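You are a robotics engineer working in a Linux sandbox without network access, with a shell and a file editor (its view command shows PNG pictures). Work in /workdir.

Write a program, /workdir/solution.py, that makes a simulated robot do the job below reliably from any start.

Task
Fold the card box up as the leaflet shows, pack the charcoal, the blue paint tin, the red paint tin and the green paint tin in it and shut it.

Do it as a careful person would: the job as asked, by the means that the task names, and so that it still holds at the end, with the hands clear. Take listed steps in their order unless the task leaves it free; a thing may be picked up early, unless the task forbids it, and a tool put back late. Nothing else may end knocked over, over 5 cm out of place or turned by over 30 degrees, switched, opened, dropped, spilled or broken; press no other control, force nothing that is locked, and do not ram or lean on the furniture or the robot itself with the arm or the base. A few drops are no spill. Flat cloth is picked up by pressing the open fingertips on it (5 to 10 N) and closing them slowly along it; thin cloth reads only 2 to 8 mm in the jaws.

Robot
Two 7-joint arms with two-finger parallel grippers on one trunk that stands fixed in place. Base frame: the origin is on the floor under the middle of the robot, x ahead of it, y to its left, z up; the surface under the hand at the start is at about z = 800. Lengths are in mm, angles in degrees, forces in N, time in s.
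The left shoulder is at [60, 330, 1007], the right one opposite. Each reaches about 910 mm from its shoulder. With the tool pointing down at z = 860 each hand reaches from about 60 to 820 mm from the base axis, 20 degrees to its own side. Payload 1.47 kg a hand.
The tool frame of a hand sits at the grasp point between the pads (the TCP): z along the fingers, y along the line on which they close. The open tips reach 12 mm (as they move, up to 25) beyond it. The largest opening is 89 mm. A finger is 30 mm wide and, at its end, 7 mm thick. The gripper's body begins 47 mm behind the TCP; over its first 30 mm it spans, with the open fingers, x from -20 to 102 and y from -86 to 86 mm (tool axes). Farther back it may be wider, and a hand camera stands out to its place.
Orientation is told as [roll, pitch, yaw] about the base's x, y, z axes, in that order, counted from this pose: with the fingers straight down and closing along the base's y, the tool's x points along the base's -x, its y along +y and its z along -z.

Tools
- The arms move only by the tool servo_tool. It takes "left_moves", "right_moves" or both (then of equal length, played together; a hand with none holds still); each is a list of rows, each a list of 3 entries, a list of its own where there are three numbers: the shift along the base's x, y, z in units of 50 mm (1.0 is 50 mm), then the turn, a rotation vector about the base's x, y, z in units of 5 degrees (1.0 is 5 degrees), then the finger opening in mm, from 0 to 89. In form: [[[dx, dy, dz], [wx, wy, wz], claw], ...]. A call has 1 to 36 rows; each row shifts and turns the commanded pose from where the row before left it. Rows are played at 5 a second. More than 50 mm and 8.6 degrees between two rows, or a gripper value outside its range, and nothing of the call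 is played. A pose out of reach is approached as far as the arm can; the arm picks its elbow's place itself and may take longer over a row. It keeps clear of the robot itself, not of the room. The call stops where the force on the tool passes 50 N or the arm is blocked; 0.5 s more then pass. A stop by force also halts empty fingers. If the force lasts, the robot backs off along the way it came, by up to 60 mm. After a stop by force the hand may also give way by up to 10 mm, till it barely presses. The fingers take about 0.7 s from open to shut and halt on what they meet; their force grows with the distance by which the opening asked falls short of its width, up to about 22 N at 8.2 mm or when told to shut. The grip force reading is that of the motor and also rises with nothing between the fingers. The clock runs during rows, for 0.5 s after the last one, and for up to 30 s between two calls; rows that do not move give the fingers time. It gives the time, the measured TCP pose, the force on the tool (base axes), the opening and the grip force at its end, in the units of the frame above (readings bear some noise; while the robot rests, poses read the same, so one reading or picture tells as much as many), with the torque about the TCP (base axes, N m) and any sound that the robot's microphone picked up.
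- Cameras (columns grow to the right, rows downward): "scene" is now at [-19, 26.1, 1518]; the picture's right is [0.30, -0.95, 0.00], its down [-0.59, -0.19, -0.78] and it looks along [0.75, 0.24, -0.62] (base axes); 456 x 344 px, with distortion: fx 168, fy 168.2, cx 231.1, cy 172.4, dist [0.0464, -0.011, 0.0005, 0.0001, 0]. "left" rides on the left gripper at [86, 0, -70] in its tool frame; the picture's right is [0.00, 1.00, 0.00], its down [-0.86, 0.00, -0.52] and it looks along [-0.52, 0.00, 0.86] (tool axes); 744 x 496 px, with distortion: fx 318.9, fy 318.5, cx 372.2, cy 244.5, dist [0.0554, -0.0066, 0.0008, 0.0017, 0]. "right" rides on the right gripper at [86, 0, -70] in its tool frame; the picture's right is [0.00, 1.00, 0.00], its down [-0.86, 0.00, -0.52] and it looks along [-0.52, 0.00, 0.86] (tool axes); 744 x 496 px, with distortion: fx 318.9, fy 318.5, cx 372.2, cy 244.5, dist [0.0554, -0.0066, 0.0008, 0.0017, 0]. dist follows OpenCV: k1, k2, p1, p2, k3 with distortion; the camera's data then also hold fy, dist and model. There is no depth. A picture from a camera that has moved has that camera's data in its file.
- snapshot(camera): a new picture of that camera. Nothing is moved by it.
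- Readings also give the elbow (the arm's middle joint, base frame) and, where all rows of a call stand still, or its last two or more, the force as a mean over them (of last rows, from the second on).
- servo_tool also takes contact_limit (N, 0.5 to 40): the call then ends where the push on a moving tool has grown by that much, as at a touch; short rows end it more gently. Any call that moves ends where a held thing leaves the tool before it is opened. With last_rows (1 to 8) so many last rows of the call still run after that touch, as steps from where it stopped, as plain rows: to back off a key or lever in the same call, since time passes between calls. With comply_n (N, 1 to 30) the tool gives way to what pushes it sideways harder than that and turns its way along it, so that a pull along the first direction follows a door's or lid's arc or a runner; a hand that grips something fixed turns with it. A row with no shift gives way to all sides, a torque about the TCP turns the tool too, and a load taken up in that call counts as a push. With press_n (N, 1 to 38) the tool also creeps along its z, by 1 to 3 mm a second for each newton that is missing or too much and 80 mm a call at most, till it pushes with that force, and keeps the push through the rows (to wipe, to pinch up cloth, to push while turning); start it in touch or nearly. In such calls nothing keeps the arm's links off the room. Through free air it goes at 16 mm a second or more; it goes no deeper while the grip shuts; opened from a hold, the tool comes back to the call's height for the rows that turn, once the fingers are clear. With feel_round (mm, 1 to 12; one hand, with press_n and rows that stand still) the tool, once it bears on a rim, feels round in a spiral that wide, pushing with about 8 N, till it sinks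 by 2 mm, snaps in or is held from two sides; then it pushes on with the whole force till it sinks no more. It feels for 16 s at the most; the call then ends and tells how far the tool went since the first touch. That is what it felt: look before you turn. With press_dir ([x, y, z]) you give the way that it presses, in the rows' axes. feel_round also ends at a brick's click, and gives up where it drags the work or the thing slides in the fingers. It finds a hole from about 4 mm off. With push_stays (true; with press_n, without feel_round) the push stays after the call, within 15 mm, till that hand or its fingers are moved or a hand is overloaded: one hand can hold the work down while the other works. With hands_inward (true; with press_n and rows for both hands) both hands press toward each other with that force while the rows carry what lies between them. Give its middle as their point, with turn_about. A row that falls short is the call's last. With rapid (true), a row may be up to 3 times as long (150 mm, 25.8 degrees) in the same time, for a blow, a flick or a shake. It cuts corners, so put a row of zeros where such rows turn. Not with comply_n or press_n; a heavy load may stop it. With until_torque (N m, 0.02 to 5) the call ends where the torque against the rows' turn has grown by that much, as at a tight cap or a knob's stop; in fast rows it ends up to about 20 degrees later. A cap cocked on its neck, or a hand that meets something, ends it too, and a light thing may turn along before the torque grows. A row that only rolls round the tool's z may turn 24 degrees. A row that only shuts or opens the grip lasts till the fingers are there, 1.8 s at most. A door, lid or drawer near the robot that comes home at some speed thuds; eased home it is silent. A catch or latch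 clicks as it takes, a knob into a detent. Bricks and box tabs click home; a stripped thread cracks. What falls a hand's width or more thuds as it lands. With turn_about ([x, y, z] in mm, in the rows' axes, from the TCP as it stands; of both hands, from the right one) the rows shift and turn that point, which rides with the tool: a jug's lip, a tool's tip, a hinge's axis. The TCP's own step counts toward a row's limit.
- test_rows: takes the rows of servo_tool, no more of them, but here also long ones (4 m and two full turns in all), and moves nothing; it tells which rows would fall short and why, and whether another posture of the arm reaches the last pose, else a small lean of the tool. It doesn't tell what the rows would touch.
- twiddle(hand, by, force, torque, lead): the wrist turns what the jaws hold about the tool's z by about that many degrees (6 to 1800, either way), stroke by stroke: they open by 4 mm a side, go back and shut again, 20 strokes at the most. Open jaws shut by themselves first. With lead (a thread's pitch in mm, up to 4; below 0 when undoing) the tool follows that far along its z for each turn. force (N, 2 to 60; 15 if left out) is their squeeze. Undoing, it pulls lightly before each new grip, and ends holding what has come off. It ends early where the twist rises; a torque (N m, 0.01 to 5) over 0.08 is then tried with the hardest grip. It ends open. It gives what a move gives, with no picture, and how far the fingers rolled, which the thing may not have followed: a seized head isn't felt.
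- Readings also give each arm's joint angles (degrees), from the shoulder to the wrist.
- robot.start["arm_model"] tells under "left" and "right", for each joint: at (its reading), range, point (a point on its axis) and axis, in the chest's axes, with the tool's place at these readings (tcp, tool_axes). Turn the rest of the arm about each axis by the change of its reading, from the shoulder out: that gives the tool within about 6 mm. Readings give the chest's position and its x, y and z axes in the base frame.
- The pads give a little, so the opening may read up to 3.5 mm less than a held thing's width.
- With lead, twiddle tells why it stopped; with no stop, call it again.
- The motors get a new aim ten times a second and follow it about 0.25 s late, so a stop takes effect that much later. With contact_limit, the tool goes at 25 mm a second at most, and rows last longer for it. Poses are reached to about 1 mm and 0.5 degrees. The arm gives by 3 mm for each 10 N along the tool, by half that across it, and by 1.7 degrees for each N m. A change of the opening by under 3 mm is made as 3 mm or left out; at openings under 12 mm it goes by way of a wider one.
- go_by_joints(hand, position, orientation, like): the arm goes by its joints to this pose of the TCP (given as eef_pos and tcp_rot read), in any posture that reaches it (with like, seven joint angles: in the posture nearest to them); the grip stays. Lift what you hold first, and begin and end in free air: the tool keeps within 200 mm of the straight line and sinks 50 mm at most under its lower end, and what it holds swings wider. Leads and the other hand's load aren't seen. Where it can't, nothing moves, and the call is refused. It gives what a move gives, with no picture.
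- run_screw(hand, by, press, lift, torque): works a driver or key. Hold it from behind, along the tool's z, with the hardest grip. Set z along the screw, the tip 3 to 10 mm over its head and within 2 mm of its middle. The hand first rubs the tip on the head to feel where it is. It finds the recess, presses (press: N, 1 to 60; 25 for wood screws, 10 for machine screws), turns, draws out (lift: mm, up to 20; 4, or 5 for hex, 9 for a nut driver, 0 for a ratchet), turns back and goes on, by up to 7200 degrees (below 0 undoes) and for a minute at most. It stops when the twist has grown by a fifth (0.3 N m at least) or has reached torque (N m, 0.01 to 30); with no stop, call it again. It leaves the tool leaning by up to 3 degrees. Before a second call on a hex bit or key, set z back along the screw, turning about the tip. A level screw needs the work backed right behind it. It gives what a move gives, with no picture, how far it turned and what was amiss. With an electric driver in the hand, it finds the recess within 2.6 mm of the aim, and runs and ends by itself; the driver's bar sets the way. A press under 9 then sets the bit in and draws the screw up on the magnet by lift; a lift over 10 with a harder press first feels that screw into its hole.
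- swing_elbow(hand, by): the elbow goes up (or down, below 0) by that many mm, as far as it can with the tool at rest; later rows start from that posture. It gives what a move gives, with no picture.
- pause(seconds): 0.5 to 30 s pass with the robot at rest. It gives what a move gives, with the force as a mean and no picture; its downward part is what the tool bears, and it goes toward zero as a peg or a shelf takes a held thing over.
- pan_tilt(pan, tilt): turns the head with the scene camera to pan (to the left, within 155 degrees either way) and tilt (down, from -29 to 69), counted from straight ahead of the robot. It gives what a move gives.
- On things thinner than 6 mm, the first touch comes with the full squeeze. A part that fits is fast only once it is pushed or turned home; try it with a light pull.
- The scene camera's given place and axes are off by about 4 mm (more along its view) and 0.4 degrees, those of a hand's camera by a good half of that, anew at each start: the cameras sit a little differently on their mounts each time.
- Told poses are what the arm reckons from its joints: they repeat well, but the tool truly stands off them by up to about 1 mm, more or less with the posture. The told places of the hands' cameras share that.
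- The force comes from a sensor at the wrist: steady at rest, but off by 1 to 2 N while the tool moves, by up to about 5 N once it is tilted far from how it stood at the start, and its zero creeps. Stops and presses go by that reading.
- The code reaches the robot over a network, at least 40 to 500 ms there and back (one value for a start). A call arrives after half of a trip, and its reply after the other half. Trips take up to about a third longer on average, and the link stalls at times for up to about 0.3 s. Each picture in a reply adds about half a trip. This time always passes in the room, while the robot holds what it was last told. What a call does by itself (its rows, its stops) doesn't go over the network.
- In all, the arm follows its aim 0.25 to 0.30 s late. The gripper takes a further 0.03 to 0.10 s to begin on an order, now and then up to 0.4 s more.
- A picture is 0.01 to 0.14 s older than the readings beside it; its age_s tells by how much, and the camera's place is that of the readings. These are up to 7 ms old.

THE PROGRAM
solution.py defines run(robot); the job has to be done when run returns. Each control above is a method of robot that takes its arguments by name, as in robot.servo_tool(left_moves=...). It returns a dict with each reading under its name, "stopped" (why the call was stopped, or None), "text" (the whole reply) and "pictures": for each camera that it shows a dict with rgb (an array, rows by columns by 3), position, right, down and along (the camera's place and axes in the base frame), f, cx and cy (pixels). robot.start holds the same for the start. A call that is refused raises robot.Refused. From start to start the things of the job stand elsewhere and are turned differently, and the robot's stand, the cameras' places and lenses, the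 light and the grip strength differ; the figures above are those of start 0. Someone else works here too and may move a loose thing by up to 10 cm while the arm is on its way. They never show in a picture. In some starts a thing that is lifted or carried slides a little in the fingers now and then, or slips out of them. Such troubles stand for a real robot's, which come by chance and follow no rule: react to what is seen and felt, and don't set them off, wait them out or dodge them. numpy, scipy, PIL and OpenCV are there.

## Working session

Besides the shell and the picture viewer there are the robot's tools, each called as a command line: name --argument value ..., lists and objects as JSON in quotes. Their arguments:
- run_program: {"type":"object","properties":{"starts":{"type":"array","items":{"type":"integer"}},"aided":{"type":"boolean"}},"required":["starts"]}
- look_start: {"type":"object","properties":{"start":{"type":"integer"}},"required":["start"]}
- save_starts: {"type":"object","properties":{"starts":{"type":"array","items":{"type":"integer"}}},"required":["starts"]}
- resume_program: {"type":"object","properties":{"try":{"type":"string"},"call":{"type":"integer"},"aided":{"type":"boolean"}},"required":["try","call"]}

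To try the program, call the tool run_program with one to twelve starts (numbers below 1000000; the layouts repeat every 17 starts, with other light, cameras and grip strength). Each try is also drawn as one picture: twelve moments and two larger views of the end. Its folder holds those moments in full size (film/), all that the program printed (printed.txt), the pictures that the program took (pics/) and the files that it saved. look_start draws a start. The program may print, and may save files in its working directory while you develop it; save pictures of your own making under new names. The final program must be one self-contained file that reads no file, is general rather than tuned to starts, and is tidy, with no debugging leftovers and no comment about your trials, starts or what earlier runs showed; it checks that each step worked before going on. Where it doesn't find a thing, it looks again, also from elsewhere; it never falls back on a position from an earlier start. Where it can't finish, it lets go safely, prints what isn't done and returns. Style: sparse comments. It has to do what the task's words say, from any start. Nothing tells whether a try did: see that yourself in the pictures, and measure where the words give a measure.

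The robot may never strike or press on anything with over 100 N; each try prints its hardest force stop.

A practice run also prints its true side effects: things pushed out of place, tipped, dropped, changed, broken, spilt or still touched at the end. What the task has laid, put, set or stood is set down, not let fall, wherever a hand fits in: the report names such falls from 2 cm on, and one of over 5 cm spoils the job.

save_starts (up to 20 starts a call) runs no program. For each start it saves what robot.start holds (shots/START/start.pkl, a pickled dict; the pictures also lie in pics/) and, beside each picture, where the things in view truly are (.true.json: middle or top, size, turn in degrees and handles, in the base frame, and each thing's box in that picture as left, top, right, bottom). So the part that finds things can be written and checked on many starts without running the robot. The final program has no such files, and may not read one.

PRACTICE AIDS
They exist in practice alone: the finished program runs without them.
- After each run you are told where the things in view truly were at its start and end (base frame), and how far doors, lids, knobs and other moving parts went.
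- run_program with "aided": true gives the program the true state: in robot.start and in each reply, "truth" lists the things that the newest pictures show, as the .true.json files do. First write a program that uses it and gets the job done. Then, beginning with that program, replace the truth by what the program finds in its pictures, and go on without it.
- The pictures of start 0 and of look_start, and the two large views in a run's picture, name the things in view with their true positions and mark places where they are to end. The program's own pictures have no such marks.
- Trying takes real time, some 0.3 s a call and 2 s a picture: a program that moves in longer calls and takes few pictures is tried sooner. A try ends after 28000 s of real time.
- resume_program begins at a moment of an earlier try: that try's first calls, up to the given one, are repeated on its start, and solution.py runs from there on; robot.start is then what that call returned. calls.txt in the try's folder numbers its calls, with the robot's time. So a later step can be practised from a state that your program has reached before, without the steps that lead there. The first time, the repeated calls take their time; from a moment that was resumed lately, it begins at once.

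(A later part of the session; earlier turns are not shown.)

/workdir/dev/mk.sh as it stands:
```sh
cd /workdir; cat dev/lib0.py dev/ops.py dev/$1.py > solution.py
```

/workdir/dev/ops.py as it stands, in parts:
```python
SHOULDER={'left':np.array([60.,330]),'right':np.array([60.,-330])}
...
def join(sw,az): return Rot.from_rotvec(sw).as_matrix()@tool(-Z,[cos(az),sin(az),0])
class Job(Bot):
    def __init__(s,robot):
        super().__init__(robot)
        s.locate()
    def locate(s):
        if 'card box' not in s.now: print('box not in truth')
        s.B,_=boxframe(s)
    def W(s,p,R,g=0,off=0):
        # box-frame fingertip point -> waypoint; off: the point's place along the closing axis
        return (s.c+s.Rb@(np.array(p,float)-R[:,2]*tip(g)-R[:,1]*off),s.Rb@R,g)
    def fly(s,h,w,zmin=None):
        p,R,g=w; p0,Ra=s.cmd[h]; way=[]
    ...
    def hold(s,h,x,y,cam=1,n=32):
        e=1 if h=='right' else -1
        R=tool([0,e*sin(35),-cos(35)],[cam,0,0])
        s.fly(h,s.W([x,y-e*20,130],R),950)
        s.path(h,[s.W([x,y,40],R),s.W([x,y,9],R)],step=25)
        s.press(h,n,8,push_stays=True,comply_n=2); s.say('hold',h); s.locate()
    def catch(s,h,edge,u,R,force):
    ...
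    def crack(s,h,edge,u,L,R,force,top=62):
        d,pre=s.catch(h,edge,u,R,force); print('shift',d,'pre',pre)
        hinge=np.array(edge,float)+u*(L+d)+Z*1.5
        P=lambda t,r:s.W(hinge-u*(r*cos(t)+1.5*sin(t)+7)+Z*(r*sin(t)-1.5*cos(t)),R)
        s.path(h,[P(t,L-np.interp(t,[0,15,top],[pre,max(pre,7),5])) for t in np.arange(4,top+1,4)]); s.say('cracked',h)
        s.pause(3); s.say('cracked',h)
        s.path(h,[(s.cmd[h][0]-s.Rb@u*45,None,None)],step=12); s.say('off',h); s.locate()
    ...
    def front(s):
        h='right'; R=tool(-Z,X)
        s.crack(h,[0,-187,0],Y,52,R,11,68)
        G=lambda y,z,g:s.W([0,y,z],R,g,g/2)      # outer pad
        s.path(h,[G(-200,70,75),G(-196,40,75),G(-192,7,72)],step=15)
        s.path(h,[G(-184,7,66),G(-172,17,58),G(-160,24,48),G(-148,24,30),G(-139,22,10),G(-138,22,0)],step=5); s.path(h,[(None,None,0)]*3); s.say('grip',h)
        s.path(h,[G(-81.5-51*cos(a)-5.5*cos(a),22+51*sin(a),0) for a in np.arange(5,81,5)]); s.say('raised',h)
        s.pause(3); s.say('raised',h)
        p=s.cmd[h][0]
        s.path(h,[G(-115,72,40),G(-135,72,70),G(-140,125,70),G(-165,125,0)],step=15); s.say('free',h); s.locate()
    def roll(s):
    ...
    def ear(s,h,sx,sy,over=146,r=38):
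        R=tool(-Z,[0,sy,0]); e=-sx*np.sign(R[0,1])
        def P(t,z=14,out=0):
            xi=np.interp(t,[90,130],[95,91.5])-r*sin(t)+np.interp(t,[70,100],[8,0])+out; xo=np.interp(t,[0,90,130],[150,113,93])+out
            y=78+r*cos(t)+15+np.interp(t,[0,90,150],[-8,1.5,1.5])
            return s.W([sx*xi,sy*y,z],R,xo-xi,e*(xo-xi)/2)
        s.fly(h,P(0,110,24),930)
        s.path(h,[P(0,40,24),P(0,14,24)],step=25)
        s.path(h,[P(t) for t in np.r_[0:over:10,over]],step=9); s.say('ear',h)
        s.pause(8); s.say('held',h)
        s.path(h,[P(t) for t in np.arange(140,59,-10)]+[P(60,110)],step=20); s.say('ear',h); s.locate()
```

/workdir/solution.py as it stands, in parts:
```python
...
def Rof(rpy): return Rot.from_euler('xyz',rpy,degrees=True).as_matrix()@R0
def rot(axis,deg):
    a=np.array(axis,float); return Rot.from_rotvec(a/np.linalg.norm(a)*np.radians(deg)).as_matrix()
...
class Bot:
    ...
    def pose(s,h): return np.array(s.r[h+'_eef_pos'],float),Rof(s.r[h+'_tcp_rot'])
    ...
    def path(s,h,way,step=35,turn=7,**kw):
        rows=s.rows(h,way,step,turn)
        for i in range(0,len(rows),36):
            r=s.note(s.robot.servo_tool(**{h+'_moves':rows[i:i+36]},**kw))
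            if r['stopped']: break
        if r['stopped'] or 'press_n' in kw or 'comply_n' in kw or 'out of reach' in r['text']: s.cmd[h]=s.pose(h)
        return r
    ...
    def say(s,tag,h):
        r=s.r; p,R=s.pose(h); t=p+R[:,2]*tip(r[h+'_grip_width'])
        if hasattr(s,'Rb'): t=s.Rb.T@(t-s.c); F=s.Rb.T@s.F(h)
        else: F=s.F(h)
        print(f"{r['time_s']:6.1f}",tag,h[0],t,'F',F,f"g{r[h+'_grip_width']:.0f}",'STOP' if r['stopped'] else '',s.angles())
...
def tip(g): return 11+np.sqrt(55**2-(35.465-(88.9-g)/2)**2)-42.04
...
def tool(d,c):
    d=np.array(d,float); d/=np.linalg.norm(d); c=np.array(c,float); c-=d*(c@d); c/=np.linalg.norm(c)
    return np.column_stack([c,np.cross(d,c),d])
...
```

```bash
cd /workdir; ls pics shots shots/5 shots/5/pics start0/pics; cat runs/027_start5/printed.txt | tail -60; cat runs/025_start5/printed.txt | tail -30; cat runs/026_start5/printed.txt | tail -30
```

```text
pics:

shots:
0
1
10
11
12
13
14
15
16
2
3
4
5
6
7
8
9

shots/5:
pics
start.pkl

shots/5/pics:
000_left.json
000_left.png
000_left.true.json
000_right.json
000_right.png
000_right.true.json
000_scene.json
000_scene.png
000_scene.true.json

start0/pics:
000_left.json
000_left.png
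000_right.json
000_right.png
000_scene.json
000_scene.png
  24.0 table l [-155.5   15.2    0.8] F [-0.3 -0.2 -0.1] g0 STOP  box 490 197 801 -1 t0
  25.7 edge l [-149.2   15.2    0.8] F [-6.6 -2.8  3.9] g0   box 490 197 801 -1 t0
  27.1 edge l [-147.9   15.5    0.7] F [-14.2  -0.8   9.4] g0   box 490 197 801 -1 t0
  28.0 edge l [-147.1   15.9    0.7] F [-18.6  -0.4  13.7] g0   box 491 196 801 -2 t0
shift 2.9011579201739437 pre 7.098468960291004
  31.7 cracked l [-124.4   16.7   41. ] F [-11.    2.7   7.8] g0  ls=54 box 493 196 801 -2 t0
  35.3 cracked l [-123.8   16.7   41.3] F [-10.7   2.9   7.7] g0  ls=54 box 493 196 801 -2 t0
  36.8 off l [-164.7   16.4   39.9] F [-0.2  0.1 -0.2] g0  ls=27 box 493 196 801 -2 t0
  43.0 over l [-73.2  16.4  33.2] F [-3.   0.4  0.7] g0  ls=131 box 493 196 801 -2 t0
  43.8 over138 l [-70.2  16.3  30.5] F [-4.2  0.2  1.9] g0  lbe=-1 lfe=-1 ls=135 box 493 196 801 -2 t0
  44.7 over143 l [-68.4  16.6  28.9] F [-6.4  0.5  3.6] g0  lbe=-6 lfe=-6 ls=138 box 493 196 801 -2 t0
  45.6 over148 l [-66.4  16.4  26.8] F [-7.3  0.6  6.3] g0  lbe=-13 lfe=-14 ls=142 box 493 196 801 -2 t0
  46.4 over153 l [-64.8  16.4  24.8] F [-9.6  1.3  9.3] g0  lbe=-21 lfe=-21 ls=144 box 493 196 801 -2 t0
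  47.3 over158 l [-63.3  16.5  22.9] F [-10.4   1.5  11.5] g0  lbe=-29 lfe=-29 ls=148 box 493 196 801 -2 t0
  48.2 over163 l [-61.5  16.4  20.4] F [-10.7   1.8  13. ] g0  lbe=-46 lfe=-46 ls=152 box 493 196 801 -2 t0
  49.1 over168 l [-59.7  16.6  16. ] F [-9.   1.8 10.7] g0  lbe=-72 lfe=-72 ls=159 box 493 196 801 -2 t0
  49.9 over173 l [-59.3  16.6  14.8] F [-11.6   2.8  17. ] g0  lbe=-77 lfe=-77 ls=161 box 493 196 801 -2 t0
  57.6 held l [-59.   16.6  14.7] F [-10.8   2.7  16.6] g0  lbe=-78 lfe=-78 ls=161 box 493 196 801 -2 t0
  60.2 side l [-132.7   16.7  109.3] F [-0.   0.4 -0.4] g0  lbe=-44 lfe=-44 ls=83 box 493 196 801 -2 t0
   resync left [-1.   2.4  0.8] [-0.1 -0.1 -0.2]
  68.1 table l [156.3  14.8  -0.1] F [ 0.2 -0.2 -0.1] g0 STOP lbe=-44 lfe=-44 ls=83 box 493 196 801 -2 t0
  69.5 edge l [148.7  14.8  -0.2] F [2.4 0.3 2. ] g0  lbe=-44 lfe=-44 ls=83 box 493 196 801 -2 t0
  70.8 edge l [147.1  15.1   0.1] F [10.  -0.6 -0.2] g0  lbe=-44 lfe=-44 ls=83 box 493 196 801 -2 t0
  71.9 edge l [145.4  15.9   1.1] F [12.5  0.7  0.1] g0  lbe=-44 lfe=-44 ls=83 rs=1 box 492 196 801 -2 t0
  72.8 edge l [144.7  16.3   1.4] F [12.7  1.  -0.1] g0  lbe=-44 lfe=-44 ls=83 rs=1 box 491 196 801 -2 t0
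  73.6 edge l [143.9  17.1   1.9] F [13.2  1.6  0.1] g0  lbe=-44 lfe=-44 ls=83 rs=2 box 490 197 801 -1 t0
shift 6.109943902052379 pre 6.197463746814749
  77.3 cracked l [119.8  16.3  43.7] F [5.8 1.5 2.7] g0  lbe=-44 lfe=-44 ls=83 rs=57 box 490 197 801 -1 t0
  81.0 cracked l [119.8  16.3  43.7] F [5.4 1.7 3.3] g0  lbe=-44 lfe=-44 ls=83 rs=57 box 490 197 801 -1 t0
  82.4 off l [161.4  14.5  40.1] F [0.1 0.2 0.1] g0  lbe=-44 lfe=-44 ls=83 rs=29 box 490 197 801 -1 t0
  88.6 over l [72.9 15.  35.4] F [1.2 0.3 2.9] g0  lbe=-44 lfe=-44 ls=83 rs=126 box 490 197 801 -1 t0
  89.5 over138 l [69.8 15.1 33. ] F [ 2.  -0.3  2.2] g0  lbe=-44 lfe=-44 ls=83 rs=132 box 490 197 801 -1 t0
  90.3 over143 l [68.2 15.  30.8] F [ 3.5 -0.5  3.1] g0  lbe=-44 lfe=-44 ls=83 rbe=-1 rfe=-1 rs=135 box 490 197 801 -1 t0
  91.2 over148 l [67.3 15.  30. ] F [2.8 0.2 5.8] g0  lbe=-44 lfe=-44 ls=83 rbe=-4 rfe=-4 rs=137 box 490 197 801 -1 t0
  92.1 over153 l [65.8 15.  28.4] F [2.6 0.5 8. ] g0  lbe=-44 lfe=-44 ls=83 rbe=-8 rfe=-8 rs=139 box 490 197 801 -1 t0
  92.9 over158 l [64.7 15.  26.3] F [ 3.2  1.5 10.1] g0  lbe=-44 lfe=-44 ls=83 rbe=-15 rfe=-15 rs=142 box 490 197 801 -1 t0
  93.9 over163 l [63.9 15.2 25.1] F [ 1.4  0.6 13.6] g0  lbe=-44 lfe=-44 ls=83 rbe=-20 rfe=-20 rs=144 box 490 197 801 -1 t0
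  94.8 over168 l [63.1 15.  23.3] F [ 1.4  1.1 15.2] g0  lbe=-44 lfe=-44 ls=83 rbe=-27 rfe=-27 rs=146 box 490 197 801 -1 t0
  95.6 over173 l [63.  14.8 21.5] F [ 0.5  1.2 19. ] g0  lbe=-44 lfe=-44 ls=83 rbe=-34 rfe=-34 rs=149 box 490 197 801 -1 t0
 103.3 held l [60.2 15.  15.6] F [-0.   1.  11.5] g0  lbe=-44 lfe=-44 ls=83 rbe=-72 rfe=-72 rs=159 box 490 197 801 -1 t0
 106.0 side l [132.8  15.8 110.1] F [-0.1 -0.  -0.1] g0  lbe=-44 lfe=-44 ls=83 rbe=-40 rfe=-40 rs=83 box 490 197 801 -1 t0
 197.9 table r [  -0.7 -200.     1.1] F [-0.1  0.3  0.3] g0 STOP lbe=87 lfe=88 ls=76 rbe=88 rs=78 box 489 191 801 -3 t0
 199.4 edge r [   0.1 -194.8    1.1] F [-2.2 -7.   6. ] g0  lbe=87 lfe=88 ls=76 rbe=88 rfe=86 rs=78 box 489 191 801 -3 t0
 200.4 edge r [   0.3 -194.1    1. ] F [ -2.8 -10.4   5.5] g0  lbe=87 lfe=88 ls=76 rbe=88 rfe=86 rs=78 box 489 191 801 -3 t0
 201.3 edge r [   0.5 -193.7    1. ] F [ -3.5 -11.9   6. ] g0  lbe=87 lfe=88 ls=76 rbe=88 rfe=86 rs=78 box 490 191 801 -3 t0
shift 0.5571151098597795 pre 7.32913201694607
 205.4 cracked r [   1.5 -164.    47.4] F [-3.  -7.3  7.8] g0  iw=46 lbe=87 lfe=88 ls=76 rbe=88 rfe=86 rs=78 wt=20 box 490 192 801 -3 t0
 209.0 cracked r [   1.7 -163.7   47.5] F [-2.8 -6.8  7.5] g0  iw=48 lbe=87 lfe=88 ls=76 rbe=88 rfe=86 rs=78 wt=18 box 490 192 801 -3 t0
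 210.5 off r [  -0.3 -204.7   44.7] F [0.2 0.2 0.4] g0  iw=23 lbe=87 lfe=88 ls=76 rbe=88 rs=78 wt=6 box 490 192 801 -3 t0
 217.3 grip r [   0.5 -139.2   23. ] F [-0.2 -2.1  2.2] g3  fw=3 iw=68 lbe=87 lfe=88 ls=76 rbe=88 rfe=86 rs=78 wt=19 box 490 192 801 -3 t0
 221.2 raised r [ -0.1 -92.9  74.4] F [-0.1 -4.4  3.9] g3  fw=78 iw=10 lbe=87 lfe=88 ls=76 rbe=88 rfe=86 rs=78 wt=3 box 490 192 801 -3 t0
 224.8 raised r [ -0.1 -92.6  74.4] F [ 0.1 -4.1  3.4] g3  fw=78 iw=10 lbe=87 lfe=88 ls=76 rbe=88 rfe=86 rs=78 wt=3 box 490 192 801 -3 t0
 227.9 free r [  -0.6 -164.5  124.9] F [-0.1  0.6  0.2] g0  fw=42 iw=27 lbe=87 lfe=88 ls=76 rbe=88 rs=78 wt=7 box 490 192 801 -3 t0
 231.4 wall r [  -0.5 -116.7   83.8] F [-0.4 -0.4  0. ] g0  fw=61 iw=31 lbe=87 lfe=88 ls=76 rbe=88 rfe=86 rs=78 wt=8 box 490 192 801 -3 t0
 233.5 wall r [ -0.4 -80.   87. ] F [-0.8 -0.5  1.3] g17  fw=82 iw=40 lbe=87 lfe=88 ls=76 rbe=88 rfe=88 rs=78 wt=11 box 490 192 801 -3 t0
 235.4 roll r [ -0.4 -71.1  77.9] F [-1.5 -0.7  2.7] g34  fw=90 iw=50 lbe=87 lfe=92 ls=76 rbe=88 rfe=92 rs=78 wt=13 box 490 192 801 -3 t0
 237.2 roll r [  0.1 -64.7  62.5] F [-1.2  1.1  5.8] g43  fw=88 iw=71 lbe=87 lfe=89 ls=78 rbe=88 rfe=89 rs=78 wt=14 box 490 192 801 -3 t0
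 239.6 roll r [  0.5 -62.2  52.1] F [-3.6 -2.2 17.4] g43  fw=91 iw=86 lbe=87 lfe=92 ls=79 rbe=88 rfe=92 rs=79 wt=12 box 490 192 801 -3 t0
 241.5 roll r [  0.5 -66.7  51.5] F [-13.5 -10.8  41.8] g30  fw=91 iw=95 lbe=87 lfe=92 ls=80 rbe=88 rfe=92 rs=80 wt=12 box 490 192 801 -3 t0
 243.0 roll r [  2.4 -69.6  50.5] F [-0.6 -2.3  3.1] g25 STOP fw=91 iw=104 lbe=87 lfe=91 ls=81 rbe=88 rfe=91 rs=81 wt=10 box 491 192 802 -3 t0
 244.5 pinch r [  2.8 -70.2  50.7] F [-1.1 -4.1  2.8] g22  fw=91 iw=107 lbe=87 lfe=91 ls=82 rbe=88 rfe=91 rs=82 wt=10 box 492 193 802 -3 t0
 249.5 open r [  3.1 -71.6  53.2] F [ 0.3 -0.2  2.5] g50  fw=89 iw=92 lbe=87 lfe=90 ls=80 rbe=88 rfe=90 rs=80 wt=11 box 492 193 801 -2 t0
 250.9 up r [  2.2 -68.8 161.8] F [-0.1  0.5 -0.1] g50  fw=52 iw=63 lbe=87 lfe=88 ls=77 rbe=88 rs=78 wt=7 box 492 193 801 -2 t0
 231.4 wall r [  -0.2 -119.1   83.4] F [-0.5 -0.4 -0.2] g0  fw=60 iw=31 lbe=87 lfe=88 ls=76 rbe=88 rfe=86 rs=78 wt=8 box 490 192 801 -3 t0
 233.8 wall r [  0.8 -84.4  87.4] F [-0.1 -1.   0.7] g21  fw=80 iw=40 lbe=87 lfe=88 ls=76 rbe=88 rfe=87 rs=78 wt=11 box 490 192 801 -3 t0
 236.9 roll90 r [  0.9 -69.   65. ] F [0.1 1.3 6. ] g48  fw=88 iw=68 lbe=87 lfe=89 ls=77 rbe=88 rfe=89 rs=78 wt=14 box 490 192 801 -3 t0
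 238.9 roll110 r [  0.9 -65.2  54.8] F [0.4 4.1 8.6] g51  fw=88 iw=80 lbe=87 lfe=89 ls=78 rbe=88 rfe=89 rs=78 wt=14 box 490 192 801 -3 t0
 239.9 roll120 r [  1.  -64.3  51. ] F [-0.   6.  11.1] g50  fw=89 iw=85 lbe=87 lfe=89 ls=79 rbe=88 rfe=89 rs=79 wt=14 box 490 192 801 -3 t0
 241.0 roll130 r [  1.  -63.1  48. ] F [-2.1  5.3 16.2] g44  fw=89 iw=93 lbe=87 lfe=89 ls=80 rbe=88 rfe=89 rs=80 wt=12 box 490 192 801 -3 t0
 242.1 roll140 r [  1.  -64.8  47.3] F [-5.8 -1.8 24. ] g36  fw=91 iw=99 lbe=87 lfe=91 ls=81 rbe=88 rfe=91 rs=81 wt=12 box 490 192 801 -3 t0
 243.2 roll150 r [  1.1 -67.3  45.7] F [-9.8 -7.4 30. ] g31  fw=91 iw=102 lbe=87 lfe=91 ls=82 rbe=88 rfe=91 rs=82 wt=15 box 490 192 801 -3 t0
 245.1 pinch r [  1.3 -68.5  42.4] F [-8.2 -6.1 25.7] g28  fw=91 iw=110 lbe=87 lfe=91 ls=83 rbe=88 rfe=91 rs=83 wt=15 box 490 192 801 -3 t0
 250.4 open r [  1.8 -71.4  42.7] F [1.3 2.3 2.6] g51  fw=88 iw=106 lbe=87 lfe=89 ls=83 rbe=88 rfe=89 rs=83 wt=12 box 490 192 801 -3 t0
 251.9 up r [ -0.2 -70.1 137. ] F [-0.2  0.3 -0.2] g50  fw=52 iw=67 lbe=87 lfe=88 ls=77 rbe=88 rs=78 wt=7 box 490 192 801 -3 t0
```

View /workdir/start0/pics/000_scene.png

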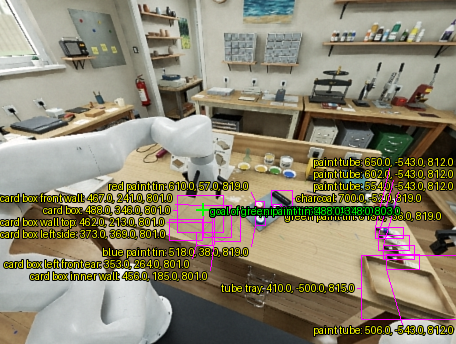

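```bash
cd /workdir; ls runs/021_start5 runs/027_start5 runs/027_start5/film; cat runs/021_start5/printed.txt | tail -40; cat runs/027_start5/calls.txt | cut -c1-150 | head -12; cat shots/5/pics/000_scene.true.json | head -c 5000
```

```text
runs/021_start5:
calls.txt
film
film.png
pics
printed.txt
solution.py

runs/027_start5:
calls.txt
film
film.png
printed.txt
solution.py

runs/027_start5/film:
00_0s.png
01_14s.png
02_21s.png
03_32s.png
04_37s.png
05_48s.png
06_58s.png
07_70s.png
08_77s.png
09_89s.png
10_94s.png
11_106s.png
  99.0 ear l [82.1 63.1 13.5] F [-0.7 -0.2  0.1] g23  ls=76 rbe=148 rs=88 box 493 195 801 -3 t0
 107.6 held l [82.1 63.4 13.4] F [-0.2  0.1  0.1] g23  ls=76 rbe=148 rs=88 box 493 196 801 -3 t0
 111.1 ear l [ 97.7 111.  109.7] F [-0.4  0.1 -0.2] g54  ls=76 rbe=88 rs=78 box 493 196 801 -3 t0
 119.2 ear l [-82.7  62.9  13. ] F [-2.   1.2 -1.1] g22  lbe=147 ls=89 rbe=88 rs=78 box 493 196 801 -3 t0
 127.8 held l [-82.3  63.   13.1] F [-2.6  0.7 -2.2] g22  lbe=147 ls=89 rbe=88 rs=78 box 493 196 801 -3 t0
 131.4 ear l [-97.9 110.5 109.6] F [-0.3 -0.  -0.1] g54  lbe=87 ls=76 rbe=88 rs=78 box 493 196 801 -3 t0
   resync right [ -7.2  -3.5 -25.6] [-1.3  0.7 -0.6]
 145.4 hold l [ 1.7 55.1  4.6] F [-2.5 -0.7 31.8] g0  lbe=87 ls=76 rbe=88 rs=78 box 489 190 801 -3 t0
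 155.2 ear r [ 81.8 -64.2  14.6] F [ 2.  -1.9  0.4] g23  lbe=87 ls=76 rbe=88 rfe=146 rs=90 box 489 190 801 -3 t0
 163.8 held r [ 81.5 -64.   14.6] F [ 1.8 -1.6  0.1] g23  lbe=87 ls=76 rbe=88 rfe=145 rs=90 box 489 190 801 -3 t0
 168.1 ear r [  97.6 -109.6  109.6] F [-0.   0.4  0.1] g54  lbe=87 ls=76 rbe=88 rfe=86 rs=78 box 489 190 801 -3 t0
 177.4 ear r [-82.  -62.3  14.2] F [-0.3 -0.9 -0.2] g23  lbe=87 lfe=148 ls=89 rbe=88 rfe=86 rs=78 box 489 191 801 -3 t0
 186.1 held r [-82.2 -62.   14.3] F [-0.   0.1  0. ] g23  lbe=87 lfe=148 ls=89 rbe=88 rfe=86 rs=78 box 489 191 801 -3 t0
 189.5 ear r [ -98.5 -110.   109.7] F [ 0.1 -0.1  0.2] g54  lbe=87 lfe=88 ls=76 rbe=88 rfe=86 rs=78 box 489 191 801 -3 t0
1 7.8 s servo_tool
2 13.6 s servo_tool
3 15.5 s servo_tool
4 17.8 s servo_tool
5 20.6 s servo_tool
6 22.3 s servo_tool
7 24.0 s servo_tool
8 25.7 s servo_tool
9 27.1 s servo_tool
10 28.0 s servo_tool
11 31.7 s servo_tool
12 35.3 s pause
{"time_s": 0.0, "things": [{"name": "card box", "centre": [488.0, 195.0, 801.0], "size": [183.0, 163.0, 3.0], "yaw": -1.0, "tilt": 0, "foot_top_z": [800.0, 803.0], "box": [169, 159, 211, 192]}, {"name": "charcoal", "centre": [533.0, -293.0, 819.0], "size": [110.0, 36.0, 20.0], "yaw": -12.0, "tilt": 0, "foot_top_z": [809.0, 829.0], "box": [291, 155, 301, 177]}, {"name": "card box inside", "top": [488.0, 197.0, 803.0], "size": [156.0, 126.0], "yaw": -1.0}, {"name": "blue paint tin", "centre": [551.0, -91.0, 819.0], "size": [48.0, 48.0, 21.0], "yaw": -25.0, "tilt": 0, "foot_top_z": [809.0, 830.0], "box": [247, 158, 258, 168]}, {"name": "red paint tin", "centre": [602.0, -169.0, 819.0], "size": [48.0, 48.0, 21.0], "yaw": -10.0, "tilt": 0, "foot_top_z": [809.0, 830.0], "box": [263, 150, 273, 159]}, {"name": "green paint tin", "centre": [519.0, -211.0,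 819.0], "size": [48.0, 48.0, 21.0], "yaw": 5.0, "tilt": 0, "foot_top_z": [809.0, 830.0], "box": [273, 163, 284, 173]}, {"name": "card box left side", "centre": [371.0, 198.0, 801.0], "moves": "turns", "axis": [0.02, 1.0, 0.0], "pivot": [397.0, 197.0, 801.0], "now": 0.0, "shut_open": [90.0, 0.0], "box": [167, 190, 206, 203]}, {"name": "card box left front ear", "centre": [368.0, 90.0, 801.0], "handles": [[378.0, 67.0, 801.0]], "moves": "turns", "axis": [-1.0, 0.02, 0.0], "pivot": [368.0, 120.0, 801.0], "now": -0.0, "shut_open": [90.0, 0.0], "box": [205, 193, 219, 202]}, {"name": "goods board", "centre": [559.0, -197.0, 804.0], "size": [150.0, 280.0, 9.0], "yaw": -15.0, "tilt": 0, "foot_top_z": [800.0, 809.0], "box": [242, 146, 305, 183]}, {"name": "card box front wall", "centre": [485.0, 88.0, 801.0], "moves": "turns", "axis": [-1.0, 0.02, 0.0], "pivot": [486.0, 113.0, 801.0], "now": -0.0, "shut_open": [90.0, 0.0], "box": [207, 160, 222, 193]}, {"name": "card box wall top", "centre": [485.0, 59.0, 801.0], "moves": "turns", "axis": [-1.0, 0.02, 0.0], "pivot": [485.0, 62.0, 801.0], "now": -0.0, "shut_open": [90.0, 0.0], "box": [219, 161, 223, 192]}, {"name": "card box left back ear", "centre": [374.0, 305.0, 801.0], "handles": [[384.0, 326.0, 801.0]], "moves": "turns", "axis": [1.0, -0.02, 0.0], "pivot": [372.0, 276.0, 801.0], "now": 0.0, "shut_open": [90.0, 0.0], "box": [154, 191, 170, 201]}, {"name": "card box inner wall", "centre": [484.0, 31.0, 801.0], "handles": [[484.0, 13.0, 801.0]], "moves": "turns", "axis": [-1.0, 0.02, 0.0], "pivot": [485.0, 56.0, 801.0], "now": -0.0, "shut_open": [90.0, 0.0], "box": [220, 161, 233, 192]}, {"name": "card box back wall", "centre": [491.0, 302.0, 801.0], "moves": "turns", "axis": [1.0, -0.02, 0.0], "pivot": [490.0, 277.0, 801.0], "now":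 -0.0, "shut_open": [90.0, 0.0], "box": [157, 159, 178, 191]}, {"name": "card box right side", "centre": [605.0, 192.0, 801.0], "moves": "turns", "axis": [-0.02, -1.0, 0.0], "pivot": [579.0, 193.0, 801.0], "now": 0.0, "shut_open": [90.0, 0.0], "box": [179, 152, 212, 160]}, {"name": "card box right front ear", "centre": [602.0, 85.0, 801.0], "handles": [[598.0, 62.0, 801.0]], "moves": "turns", "axis": [-1.0, 0.02, 0.0], "pivot": [604.0, 114.0, 801.0], "now": -0.0, "shut_open": [90.0, 0.0], "box": [211, 153, 223, 160]}]}
```

```bash
cd /workdir; tail -22 runs/027_start5/solution.py; tail -12 runs/021_start5/solution.py; tail -12 runs/026_start5/solution.py
python3 - <<'E'
import re
s=open('dev/ops.py').read()
s=s.replace("""        s.fly(h,P(0,110,24),930)
        s.path(h,[P(0,40,24),P(0,14,24)],step=25)
        s.path(h,[P(t) for t in np.r_[0:over:10,over]],step=9); s.say('ear',h)""","""        O=lambda z:s.W([sx*152,sy*103,z],R,40,e*20)
        s.fly(h,O(110),930)
        s.path(h,[O(40),O(14)],step=25)
        s.path(h,[P(0,14,20)]+[P(t) for t in np.r_[0:over:10,over]],step=9); s.say('ear',h)""")
open('dev/ops.py','w').write(s)
E
cat > dev/e6.py <<'E'
def run(robot):
    s=Job(robot)
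    s.ear('left',1,1); s.ear('left',-1,1)
    s.fly('left',s.W([0,200,200],tool(-Z,Y)))
    s.path('right',[(s.pose('right')[0]+Z*130,None,None)]); s.locate()
    s.fly('right',s.W([100,-200,150],tool(-Z,X)))
    s.hold('left',0,55)
    s.ear('right',1,-1); s.ear('right',-1,-1)
    s.front(); s.roll()
E
sh dev/mk.sh e6
```

```text
            s.path(h,[Q(a,30,32) for a in np.arange(a0+5,a0+31,5)],step=10); s.say('wall',h)
        for a0,a1 in zip([30,90,110,120,130,140,150,160,170],[90,110,120,130,140,150,160,170,180]):
            r=s.path(h,[Q(90,t,np.interp(t,[30,60],[32,36])) for t in np.arange(a0+5,a1+1,5)]); s.say(f'roll{a1}',h)
            if r['stopped'] or np.linalg.norm(s.F(h))>25: break
        s.path(h,[(None,None,0)]*4); s.say('pinch',h)
        s.pause(2)
        s.path(h,[(None,None,50)]*2); s.say('open',h)
        s.by(h,Z*110); s.say('up',h)
    def ear(s,h,sx,sy,over=146,r=38):
        R=tool(-Z,[0,sy,0]); e=-sx*np.sign(R[0,1])
        def P(t,z=14,out=0):
            xi=np.interp(t,[90,130],[95,91.5])-r*sin(t)+np.interp(t,[70,100],[8,0])+out; xo=np.interp(t,[0,90,130],[150,113,93])+out
            y=78+r*cos(t)+15+np.interp(t,[0,90,150],[-8,1.5,1.5])
            return s.W([sx*xi,sy*y,z],R,xo-xi,e*(xo-xi)/2)
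        s.fly(h,P(0,110,24),930)
        s.path(h,[P(0,40,24),P(0,14,24)],step=25)
        s.path(h,[P(t) for t in np.r_[0:over:10,over]],step=9); s.say('ear',h)
        s.pause(8); s.say('held',h)
        s.path(h,[P(t) for t in np.arange(140,59,-10)]+[P(60,110)],step=20); s.say('ear',h); s.locate()
def run(robot):
    b=Job(robot)
    b.side(-1); b.side(1)
        s.path(h,[P(t) for t in np.r_[0:over:10,over]],step=9); s.say('ear',h)
        s.pause(8); s.say('held',h)
        s.path(h,[P(t) for t in np.arange(140,59,-10)]+[P(60,110)],step=20); s.say('ear',h); s.locate()
def run(robot):
    b=Job(robot)
    b.ear('left',1,1); b.ear('left',-1,1)
    b.fly('left',b.W([0,150,250],tool(-Z,Y)))
    b.by('right',[0,-30,130])
    b.fly('right',b.W([0,-220,200],tool(-Z,X)))
    b.hold('left',0,55)
    b.ear('right',1,-1); b.ear('right',-1,-1)
    b.fly('right',b.W([0,-200,170],tool(-Z,X),89)); b.snap('right')
            xi=np.interp(t,[90,130],[95,91.5])-r*sin(t)+np.interp(t,[70,100],[8,0])+out; xo=np.interp(t,[0,90,130],[150,113,93])+out
            y=78+r*cos(t)+15+np.interp(t,[0,90,150],[-8,1.5,1.5])
            return s.W([sx*xi,sy*y,z],R,xo-xi,e*(xo-xi)/2)
        s.fly(h,P(0,110,24),930)
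        s.path(h,[P(0,40,24),P(0,14,24)],step=25)
        s.path(h,[P(t) for t in np.r_[0:over:10,over]],step=9); s.say('ear',h)
        s.pause(8); s.say('held',h)
        s.path(h,[P(t) for t in np.arange(140,59,-10)]+[P(60,110)],step=20); s.say('ear',h); s.locate()
def run(robot):
    b=Job(robot)
    b.roll()
    b.fly('right',b.W([0,-60,120],tool(-Z,X),89)); b.snap('right')
```

resume_program --try "runs/027_start5" --call 49 --aided true

```text
start 5: the program crashed; ended at 165 s after 18 calls; force stops 0; side effects: paint parcel is still touched; picture: runs/029_start5/film.png
truly, at the start (base frame, mm): card box middle [488.0, 195.0, 801.0], turned -1.0 degrees; charcoal middle [533.0, -293.0, 819.0], turned -12.0 degrees; card box inside top [488.0, 197.0, 803.0], turned -1.0 degrees; blue paint tin middle [551.0, -91.0, 819.0], turned -25.0 degrees; red paint tin middle [602.0, -169.0, 819.0], turned -10.0 degrees; green paint tin middle [519.0, -211.0, 819.0], turned 5.0 degrees; card box left side middle [371.0, 198.0, 801.0], turned to 0.0 degrees (shut 90.0, open 0.0); card box left front ear middle [368.0, 90.0, 801.0], turned to -0.0 degrees (shut 90.0, open 0.0); goods board middle [559.0, -197.0, 804.0], turned -15.0 degrees; card box front wall middle [485.0, 88.0, 801.0], turned to -0.0 degrees (shut 90.0, open 0.0); card box wall top middle [485.0, 59.0, 801.0], turned to -0.0 degrees (shut 90.0, open 0.0); card box left back ear middle [374.0, 305.0, 801.0], turned to 0.0 degrees (shut 90.0, open 0.0); card box inner wall middle [484.0, 31.0, 801.0], turned to -0.0 degrees (shut 90.0, open 0.0); card box back wall middle [491.0, 302.0, 801.0], turned to -0.0 degrees (shut 90.0, open 0.0); card box right side middle [605.0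, 192.0, 801.0], turned to 0.0 degrees (shut 90.0, open 0.0); card box right front ear middle [602.0, 85.0, 801.0], turned to -0.0 degrees (shut 90.0, open 0.0)
truly, at the end (base frame, mm): card box middle [488.0, 193.0, 801.0], turned -2.0 degrees; card box inside top [488.0, 195.0, 803.0], turned -2.0 degrees; blue paint tin middle [551.0, -91.0, 819.0], turned -25.0 degrees; red paint tin middle [602.0, -169.0, 819.0], turned -10.0 degrees; card box back wall middle [491.0, 300.0, 802.0], turned to 0.1 degrees (shut 90.0, open 0.0); card box left back ear middle [427.0, 274.0, 827.0], turned to 87.4 degrees (shut 90.0, open 0.0); card box right back ear middle [553.0, 271.0, 827.0], turned to 86.6 degrees (shut 90.0, open 0.0); card box right side middle [579.0, 190.0, 827.0], turned to 89.3 degrees (shut 90.0, open 0.0); card box left side middle [396.0, 196.0, 827.0], turned to 89.3 degrees (shut 90.0, open 0.0); card box right front ear middle [595.0, 89.0, 827.0], turned to -39.5 degrees (shut 90.0, open 0.0); card box lid middle [494.0, 402.0, 802.0], turned to -0.1 degrees (shut 90.0, open 0.0); card box front wall middle [484.0, 86.0, 802.0], turned to 0.0 degrees (shut 90.0, open 0.0); card box right lid wing middle [601.0, 402.0, 802.0], turned to 0.0 degrees (shut 90.0, open 0.0); card box left lid wing middle [387.0, 409.0, 802.0], turned to 0.0 degrees (shut 90.0, open 0.0); card box left front ear middle [372.0, 97.0, 827.0], turned to -44.2 degrees (shut 90.0, open 0.0); card box wall top middle [483.0, 57.0, 802.0], turned to -0.0 degrees (shut 90.0, open 0.0)
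truly, parts that move: card box left side turns from 90 (shut) to 0 (open) degrees: 0 at the start, 0 to 89.7 on the way, 89.3 at the end; card box left front ear turns from 90 (shut) to 0 (open) degrees: -0 at the start, -44.2 to -0 on the way, -44.2 at the end; card box front wall turns from 90 (shut) to 0 (open) degrees: -0 at the start, -0 to -0 on the way, 0 at the end; card box wall top turns from 90 (shut) to 0 (open) degrees: -0 at the start, -0 to -0 on the way, -0 at the end; card box left back ear turns from 90 (shut) to 0 (open) degrees: 0 at the start, -44.2 to 147.3 on the way, 87.4 at the end; card box inner wall turns from 90 (shut) to 0 (open) degrees: -0 at the start, -0 to -0 on the way, -0 at the end; card box back wall turns from 90 (shut) to 0 (open) degrees: -0 at the start, -0 to 0.1 on the way, 0.1 at the end; card box right side turns from 90 (shut) to 0 (open) degrees: 0 at the start, 0 to 91.5 on the way, 89.3 at the end
 114.5 ear l [81.2 63.  14.2] F [0.1 0.9 0.5] g23  lbe=-44 lfe=-44 ls=83 rbe=146 rfe=-40 rs=92 box 490 197 801 -1 t0
 123.1 held l [81.1 63.1 14.2] F [0.2 0.3 0.7] g23  lbe=-44 lfe=-44 ls=83 rbe=146 rfe=-40 rs=92 box 490 197 801 -1 t0
 126.6 ear l [ 97.1 109.6 109.7] F [-0.2 -0.3 -0.2] g54  lbe=-44 lfe=-44 ls=83 rbe=87 rfe=-40 rs=89 box 490 197 801 -1 t0
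 137.3 ear l [-81.5  62.8  15. ] F [0.4 0.4 0.2] g23  lbe=147 lfe=-44 ls=90 rbe=87 rfe=-40 rs=89 box 490 197 801 -1 t0
 145.9 held l [-81.6  62.9  14.9] F [0.4 0.5 0.3] g23  lbe=147 lfe=-44 ls=90 rbe=87 rfe=-40 rs=89 box 490 197 801 -1 t0
 149.4 ear l [-98.2 110.5 111. ] F [-0.6 -0.2 -0.2] g54  lbe=87 lfe=-44 ls=89 rbe=87 rfe=-40 rs=89 box 490 197 801 -1 t0
   resync right [ -6.3  -4.8 -24.6] [-1.5  0.9 -0.5]
 162.6 hold l [ 1.2 55.   4.6] F [-2.  -1.9 30.8] g0  lbe=87 lfe=-44 ls=89 rbe=87 rfe=-40 rs=89 box 488 193 801 -2 t0
   !! right hand out of reach, approached as far as the arm can: row 10 (row 10: the arm is stretched; short by 9.0 mm and 6.0 degrees)
 165.2 FLY r [ 152.3 -124.8  118.5] F [0.1 0.4 0.2] g40  lbe=87 lfe=-44 ls=89 rbe=87 rfe=-40 rs=89 box 488 193 801 -2 t0
Traceback (most recent call last):
  File "solution.py", line 186, in run
    s.ear('right',1,-1); s.ear('right',-1,-1)
    ~~~~~^^^^^^^^^^^^^^
  File "solution.py", line 174, in ear
    s.fly(h,O(110),930)
    ~~~~~^^^^^^^^^^^^^^
  File "solution.py", line 95, in fly
    if r['stopped'] or 'out of reach' in r['text']: s.say('FLY',h); raise RuntimeError(r['text'][:400])
                                                                    ^^^^^^^^^^^^^^^^^^^^^^^^^^^^^^^^^^^
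RuntimeError: time_s: 165.2
left_eef_pos: [489.4, 261.7, 823.4]
left_tcp_rot: [36.2, 0.6, 177.8]
left_ft_force: [-3.2, -1.6, 32.4]
left_still pressing with: 32
left_torque: [-0.16, -0.07, 0.07]
left_grip_width: 0.0
left_gripper_force: 20.6
left_joint angles: [24.9, 14.4, -31.8, 130.8, 54.1, 57.8, -47.5]
left_elbow: [177.1, 306.0, 1280.0]
right_eef_pos: [635.9, 62.9, 941.3]
right_tcp_rot: [0.1, -0.1, 109.1]
righ
```

```bash
cd /workdir; cat runs/029_start5/calls.txt | tail -8
sed -i 's/O=lambda z:s.W(\[sx\*152,sy\*103,z\],R,40,e\*20)/O=lambda z:s.W([sx*146,sy*103,z],R,0,0)/' dev/ops.py
sed -i 's/s.path(h,\[P(0,14,20)\]+/s.path(h,[P(0,14,12)]+/' dev/ops.py
cat > dev/e6.py <<'E'
def run(robot):
    s=Job(robot)
    s.ear('right',1,-1); s.ear('right',-1,-1)
    s.front(); s.roll()
E
sh dev/mk.sh e6; cat runs/029_start5/printed.txt | tail -5
```

```text
60 151.0 s servo_tool
61 152.5 s servo_tool
62 154.2 s servo_tool
63 155.1 s servo_tool
64 158.4 s servo_tool
65 160.3 s servo_tool
66 162.6 s servo_tool
67 165.2 s servo_tool
left_joint angles: [24.9, 14.4, -31.8, 130.8, 54.1, 57.8, -47.5]
left_elbow: [177.1, 306.0, 1280.0]
right_eef_pos: [635.9, 62.9, 941.3]
right_tcp_rot: [0.1, -0.1, 109.1]
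righ
```

resume_program --try "runs/029_start5" --call 66 --aided true

```text
start 5: the program crashed; ended at 166 s after 1 calls; force stops 0; side effects: paint parcel is still touched; picture: runs/030_start5/film.png
truly, at the start (base frame, mm): card box middle [488.0, 195.0, 801.0], turned -1.0 degrees; charcoal middle [533.0, -293.0, 819.0], turned -12.0 degrees; card box inside top [488.0, 197.0, 803.0], turned -1.0 degrees; blue paint tin middle [551.0, -91.0, 819.0], turned -25.0 degrees; red paint tin middle [602.0, -169.0, 819.0], turned -10.0 degrees; green paint tin middle [519.0, -211.0, 819.0], turned 5.0 degrees; card box left side middle [371.0, 198.0, 801.0], turned to 0.0 degrees (shut 90.0, open 0.0); card box left front ear middle [368.0, 90.0, 801.0], turned to -0.0 degrees (shut 90.0, open 0.0); goods board middle [559.0, -197.0, 804.0], turned -15.0 degrees; card box front wall middle [485.0, 88.0, 801.0], turned to -0.0 degrees (shut 90.0, open 0.0); card box wall top middle [485.0, 59.0, 801.0], turned to -0.0 degrees (shut 90.0, open 0.0); card box left back ear middle [374.0, 305.0, 801.0], turned to 0.0 degrees (shut 90.0, open 0.0); card box inner wall middle [484.0, 31.0, 801.0], turned to -0.0 degrees (shut 90.0, open 0.0); card box back wall middle [491.0, 302.0, 801.0], turned to -0.0 degrees (shut 90.0, open 0.0); card box right side middle [605.0, 192.0, 801.0], turned to 0.0 degrees (shut 90.0, open 0.0); card box right front ear middle [602.0, 85.0, 801.0], turned to -0.0 degrees (shut 90.0, open 0.0)
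truly, at the end (base frame, mm): card box middle [488.0, 193.0, 801.0], turned -2.0 degrees; card box inside top [488.0, 195.0, 803.0], turned -2.0 degrees; blue paint tin middle [551.0, -91.0, 819.0], turned -25.0 degrees; card box back wall middle [491.0, 300.0, 802.0], turned to 0.1 degrees (shut 90.0, open 0.0); card box left back ear middle [427.0, 274.0, 827.0], turned to 87.4 degrees (shut 90.0, open 0.0); card box right back ear middle [553.0, 271.0, 827.0], turned to 86.6 degrees (shut 90.0, open 0.0); card box right front ear middle [595.0, 89.0, 827.0], turned to -39.5 degrees (shut 90.0, open 0.0); card box right side middle [579.0, 190.0, 827.0], turned to 89.3 degrees (shut 90.0, open 0.0); card box left side middle [396.0, 196.0, 827.0], turned to 89.3 degrees (shut 90.0, open 0.0); card box lid middle [494.0, 402.0, 802.0], turned to -0.1 degrees (shut 90.0, open 0.0); card box front wall middle [484.0, 86.0, 802.0], turned to 0.0 degrees (shut 90.0, open 0.0); card box right lid wing middle [601.0, 402.0, 802.0], turned to 0.0 degrees (shut 90.0, open 0.0); card box left lid wing middle [387.0, 409.0, 802.0], turned to 0.0 degrees (shut 90.0, open 0.0); card box wall top middle [483.0, 57.0, 802.0], turned to -0.0 degrees (shut 90.0, open 0.0); card box left front ear middle [372.0, 97.0, 827.0], turned to -44.2 degrees (shut 90.0, open 0.0); card box inner wall middle [483.0, 29.0, 802.0], turned to -0.0 degrees (shut 90.0, open 0.0)
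truly, parts that move: card box left side turns from 90 (shut) to 0 (open) degrees: 0 at the start, 0 to 89.7 on the way, 89.3 at the end; card box left front ear turns from 90 (shut) to 0 (open) degrees: -0 at the start, -44.2 to -0 on the way, -44.2 at the end; card box front wall turns from 90 (shut) to 0 (open) degrees: -0 at the start, -0 to -0 on the way, 0 at the end; card box wall top turns from 90 (shut) to 0 (open) degrees: -0 at the start, -0 to -0 on the way, -0 at the end; card box left back ear turns from 90 (shut) to 0 (open) degrees: 0 at the start, -44.2 to 147.3 on the way, 87.4 at the end; card box inner wall turns from 90 (shut) to 0 (open) degrees: -0 at the start, -0 to -0 on the way, -0 at the end; card box back wall turns from 90 (shut) to 0 (open) degrees: -0 at the start, -0 to 0.1 on the way, 0.1 at the end; card box right side turns from 90 (shut) to 0 (open) degrees: 0 at the start, 0 to 91.5 on the way, 89.3 at the end
   !! right hand out of reach, approached as far as the arm can: row 13 (row 13: the arm is stretched; short by 6.0 mm and 3.0 degrees)
 166.0 FLY r [ 143.1 -108.2  111.8] F [-0.3  0.4  0.2] g0  lbe=87 lfe=-44 ls=89 rbe=87 rfe=-40 rs=89 box 488 193 801 -2 t0
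Traceback (most recent call last):
  File "solution.py", line 181, in run
    s.ear('right',1,-1); s.ear('right',-1,-1)
    ~~~~~^^^^^^^^^^^^^^
  File "solution.py", line 174, in ear
    s.fly(h,O(110),930)
    ~~~~~^^^^^^^^^^^^^^
  File "solution.py", line 95, in fly
    if r['stopped'] or 'out of reach' in r['text']: s.say('FLY',h); raise RuntimeError(r['text'][:400])
                                                                    ^^^^^^^^^^^^^^^^^^^^^^^^^^^^^^^^^^^
RuntimeError: time_s: 166.0
left_eef_pos: [489.5, 261.6, 823.2]
left_tcp_rot: [36.1, 0.6, 177.8]
left_ft_force: [-1.7, -1.6, 30.2]
left_still pressing with: 32
left_torque: [-0.17, -0.05, 0.06]
left_grip_width: 0.0
left_gripper_force: 20.3
left_joint angles: [24.9, 14.3, -31.8, 130.8, 54.0, 57.8, -47.4]
left_elbow: [176.8, 305.9, 1280.0]
right_eef_pos: [627.2, 79.8, 935.0]
right_tcp_rot: [0.0, -0.1, 91.4]
right
```

```bash
cd /workdir; python3 - <<'E'
s=open('dev/ops.py').read()
s=s.replace("""        return (s.c+s.Rb@(np.array(p,float)-R[:,2]*tip(g)-R[:,1]*off),s.Rb@R,g)
""","""        p=s.c+s.Rb@np.array(p,float); R=s.Rb@R; n=np.cross(p-np.r_[SHOULDER[s.h],0],Z)
        for a in range(60):
            Q=rot(n,a)@R; q=p-Q[:,2]*tip(g)-Q[:,1]*off
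            if stretch(s.h,q,Q)<636: break
        return q,Q,g
""")
s=s.replace("class Job(Bot):","""def stretch(h,p,R):
    w=p-R[:,2]*269-np.r_[SHOULDER[h],1007]; a=w@R[:,2]
    return np.hypot(a,np.sqrt(w@w-a*a)-76)
class Job(Bot):""")
s=s.replace("e=1 if h=='right' else -1\n","s.h=h; e=1 if h=='right' else -1\n")
s=s.replace("        d,pre=s.catch(","        s.h=h; d,pre=s.catch(")
s=s.replace("        R=tool(-Z,[0,sy,0]); e=","        s.h=h; R=tool(-Z,[0,sy,0]); e=")
s=s.replace("        h='right'; R=tool(-Z,X)","        s.h=h='right'; R=tool(-Z,X)")
open('dev/ops.py','w').write(s)
E
sh dev/mk.sh e6; python3 -c "
exec(open('solution.py').read())
print(stretch('right',np.array([627.2,79.8,935]),Rof([0,0,0])),stretch('right',np.array([635.9,62.9,941.3]),Rof([0,0,0])))"
```

```text
654.1213057232674 653.5823453720545
```

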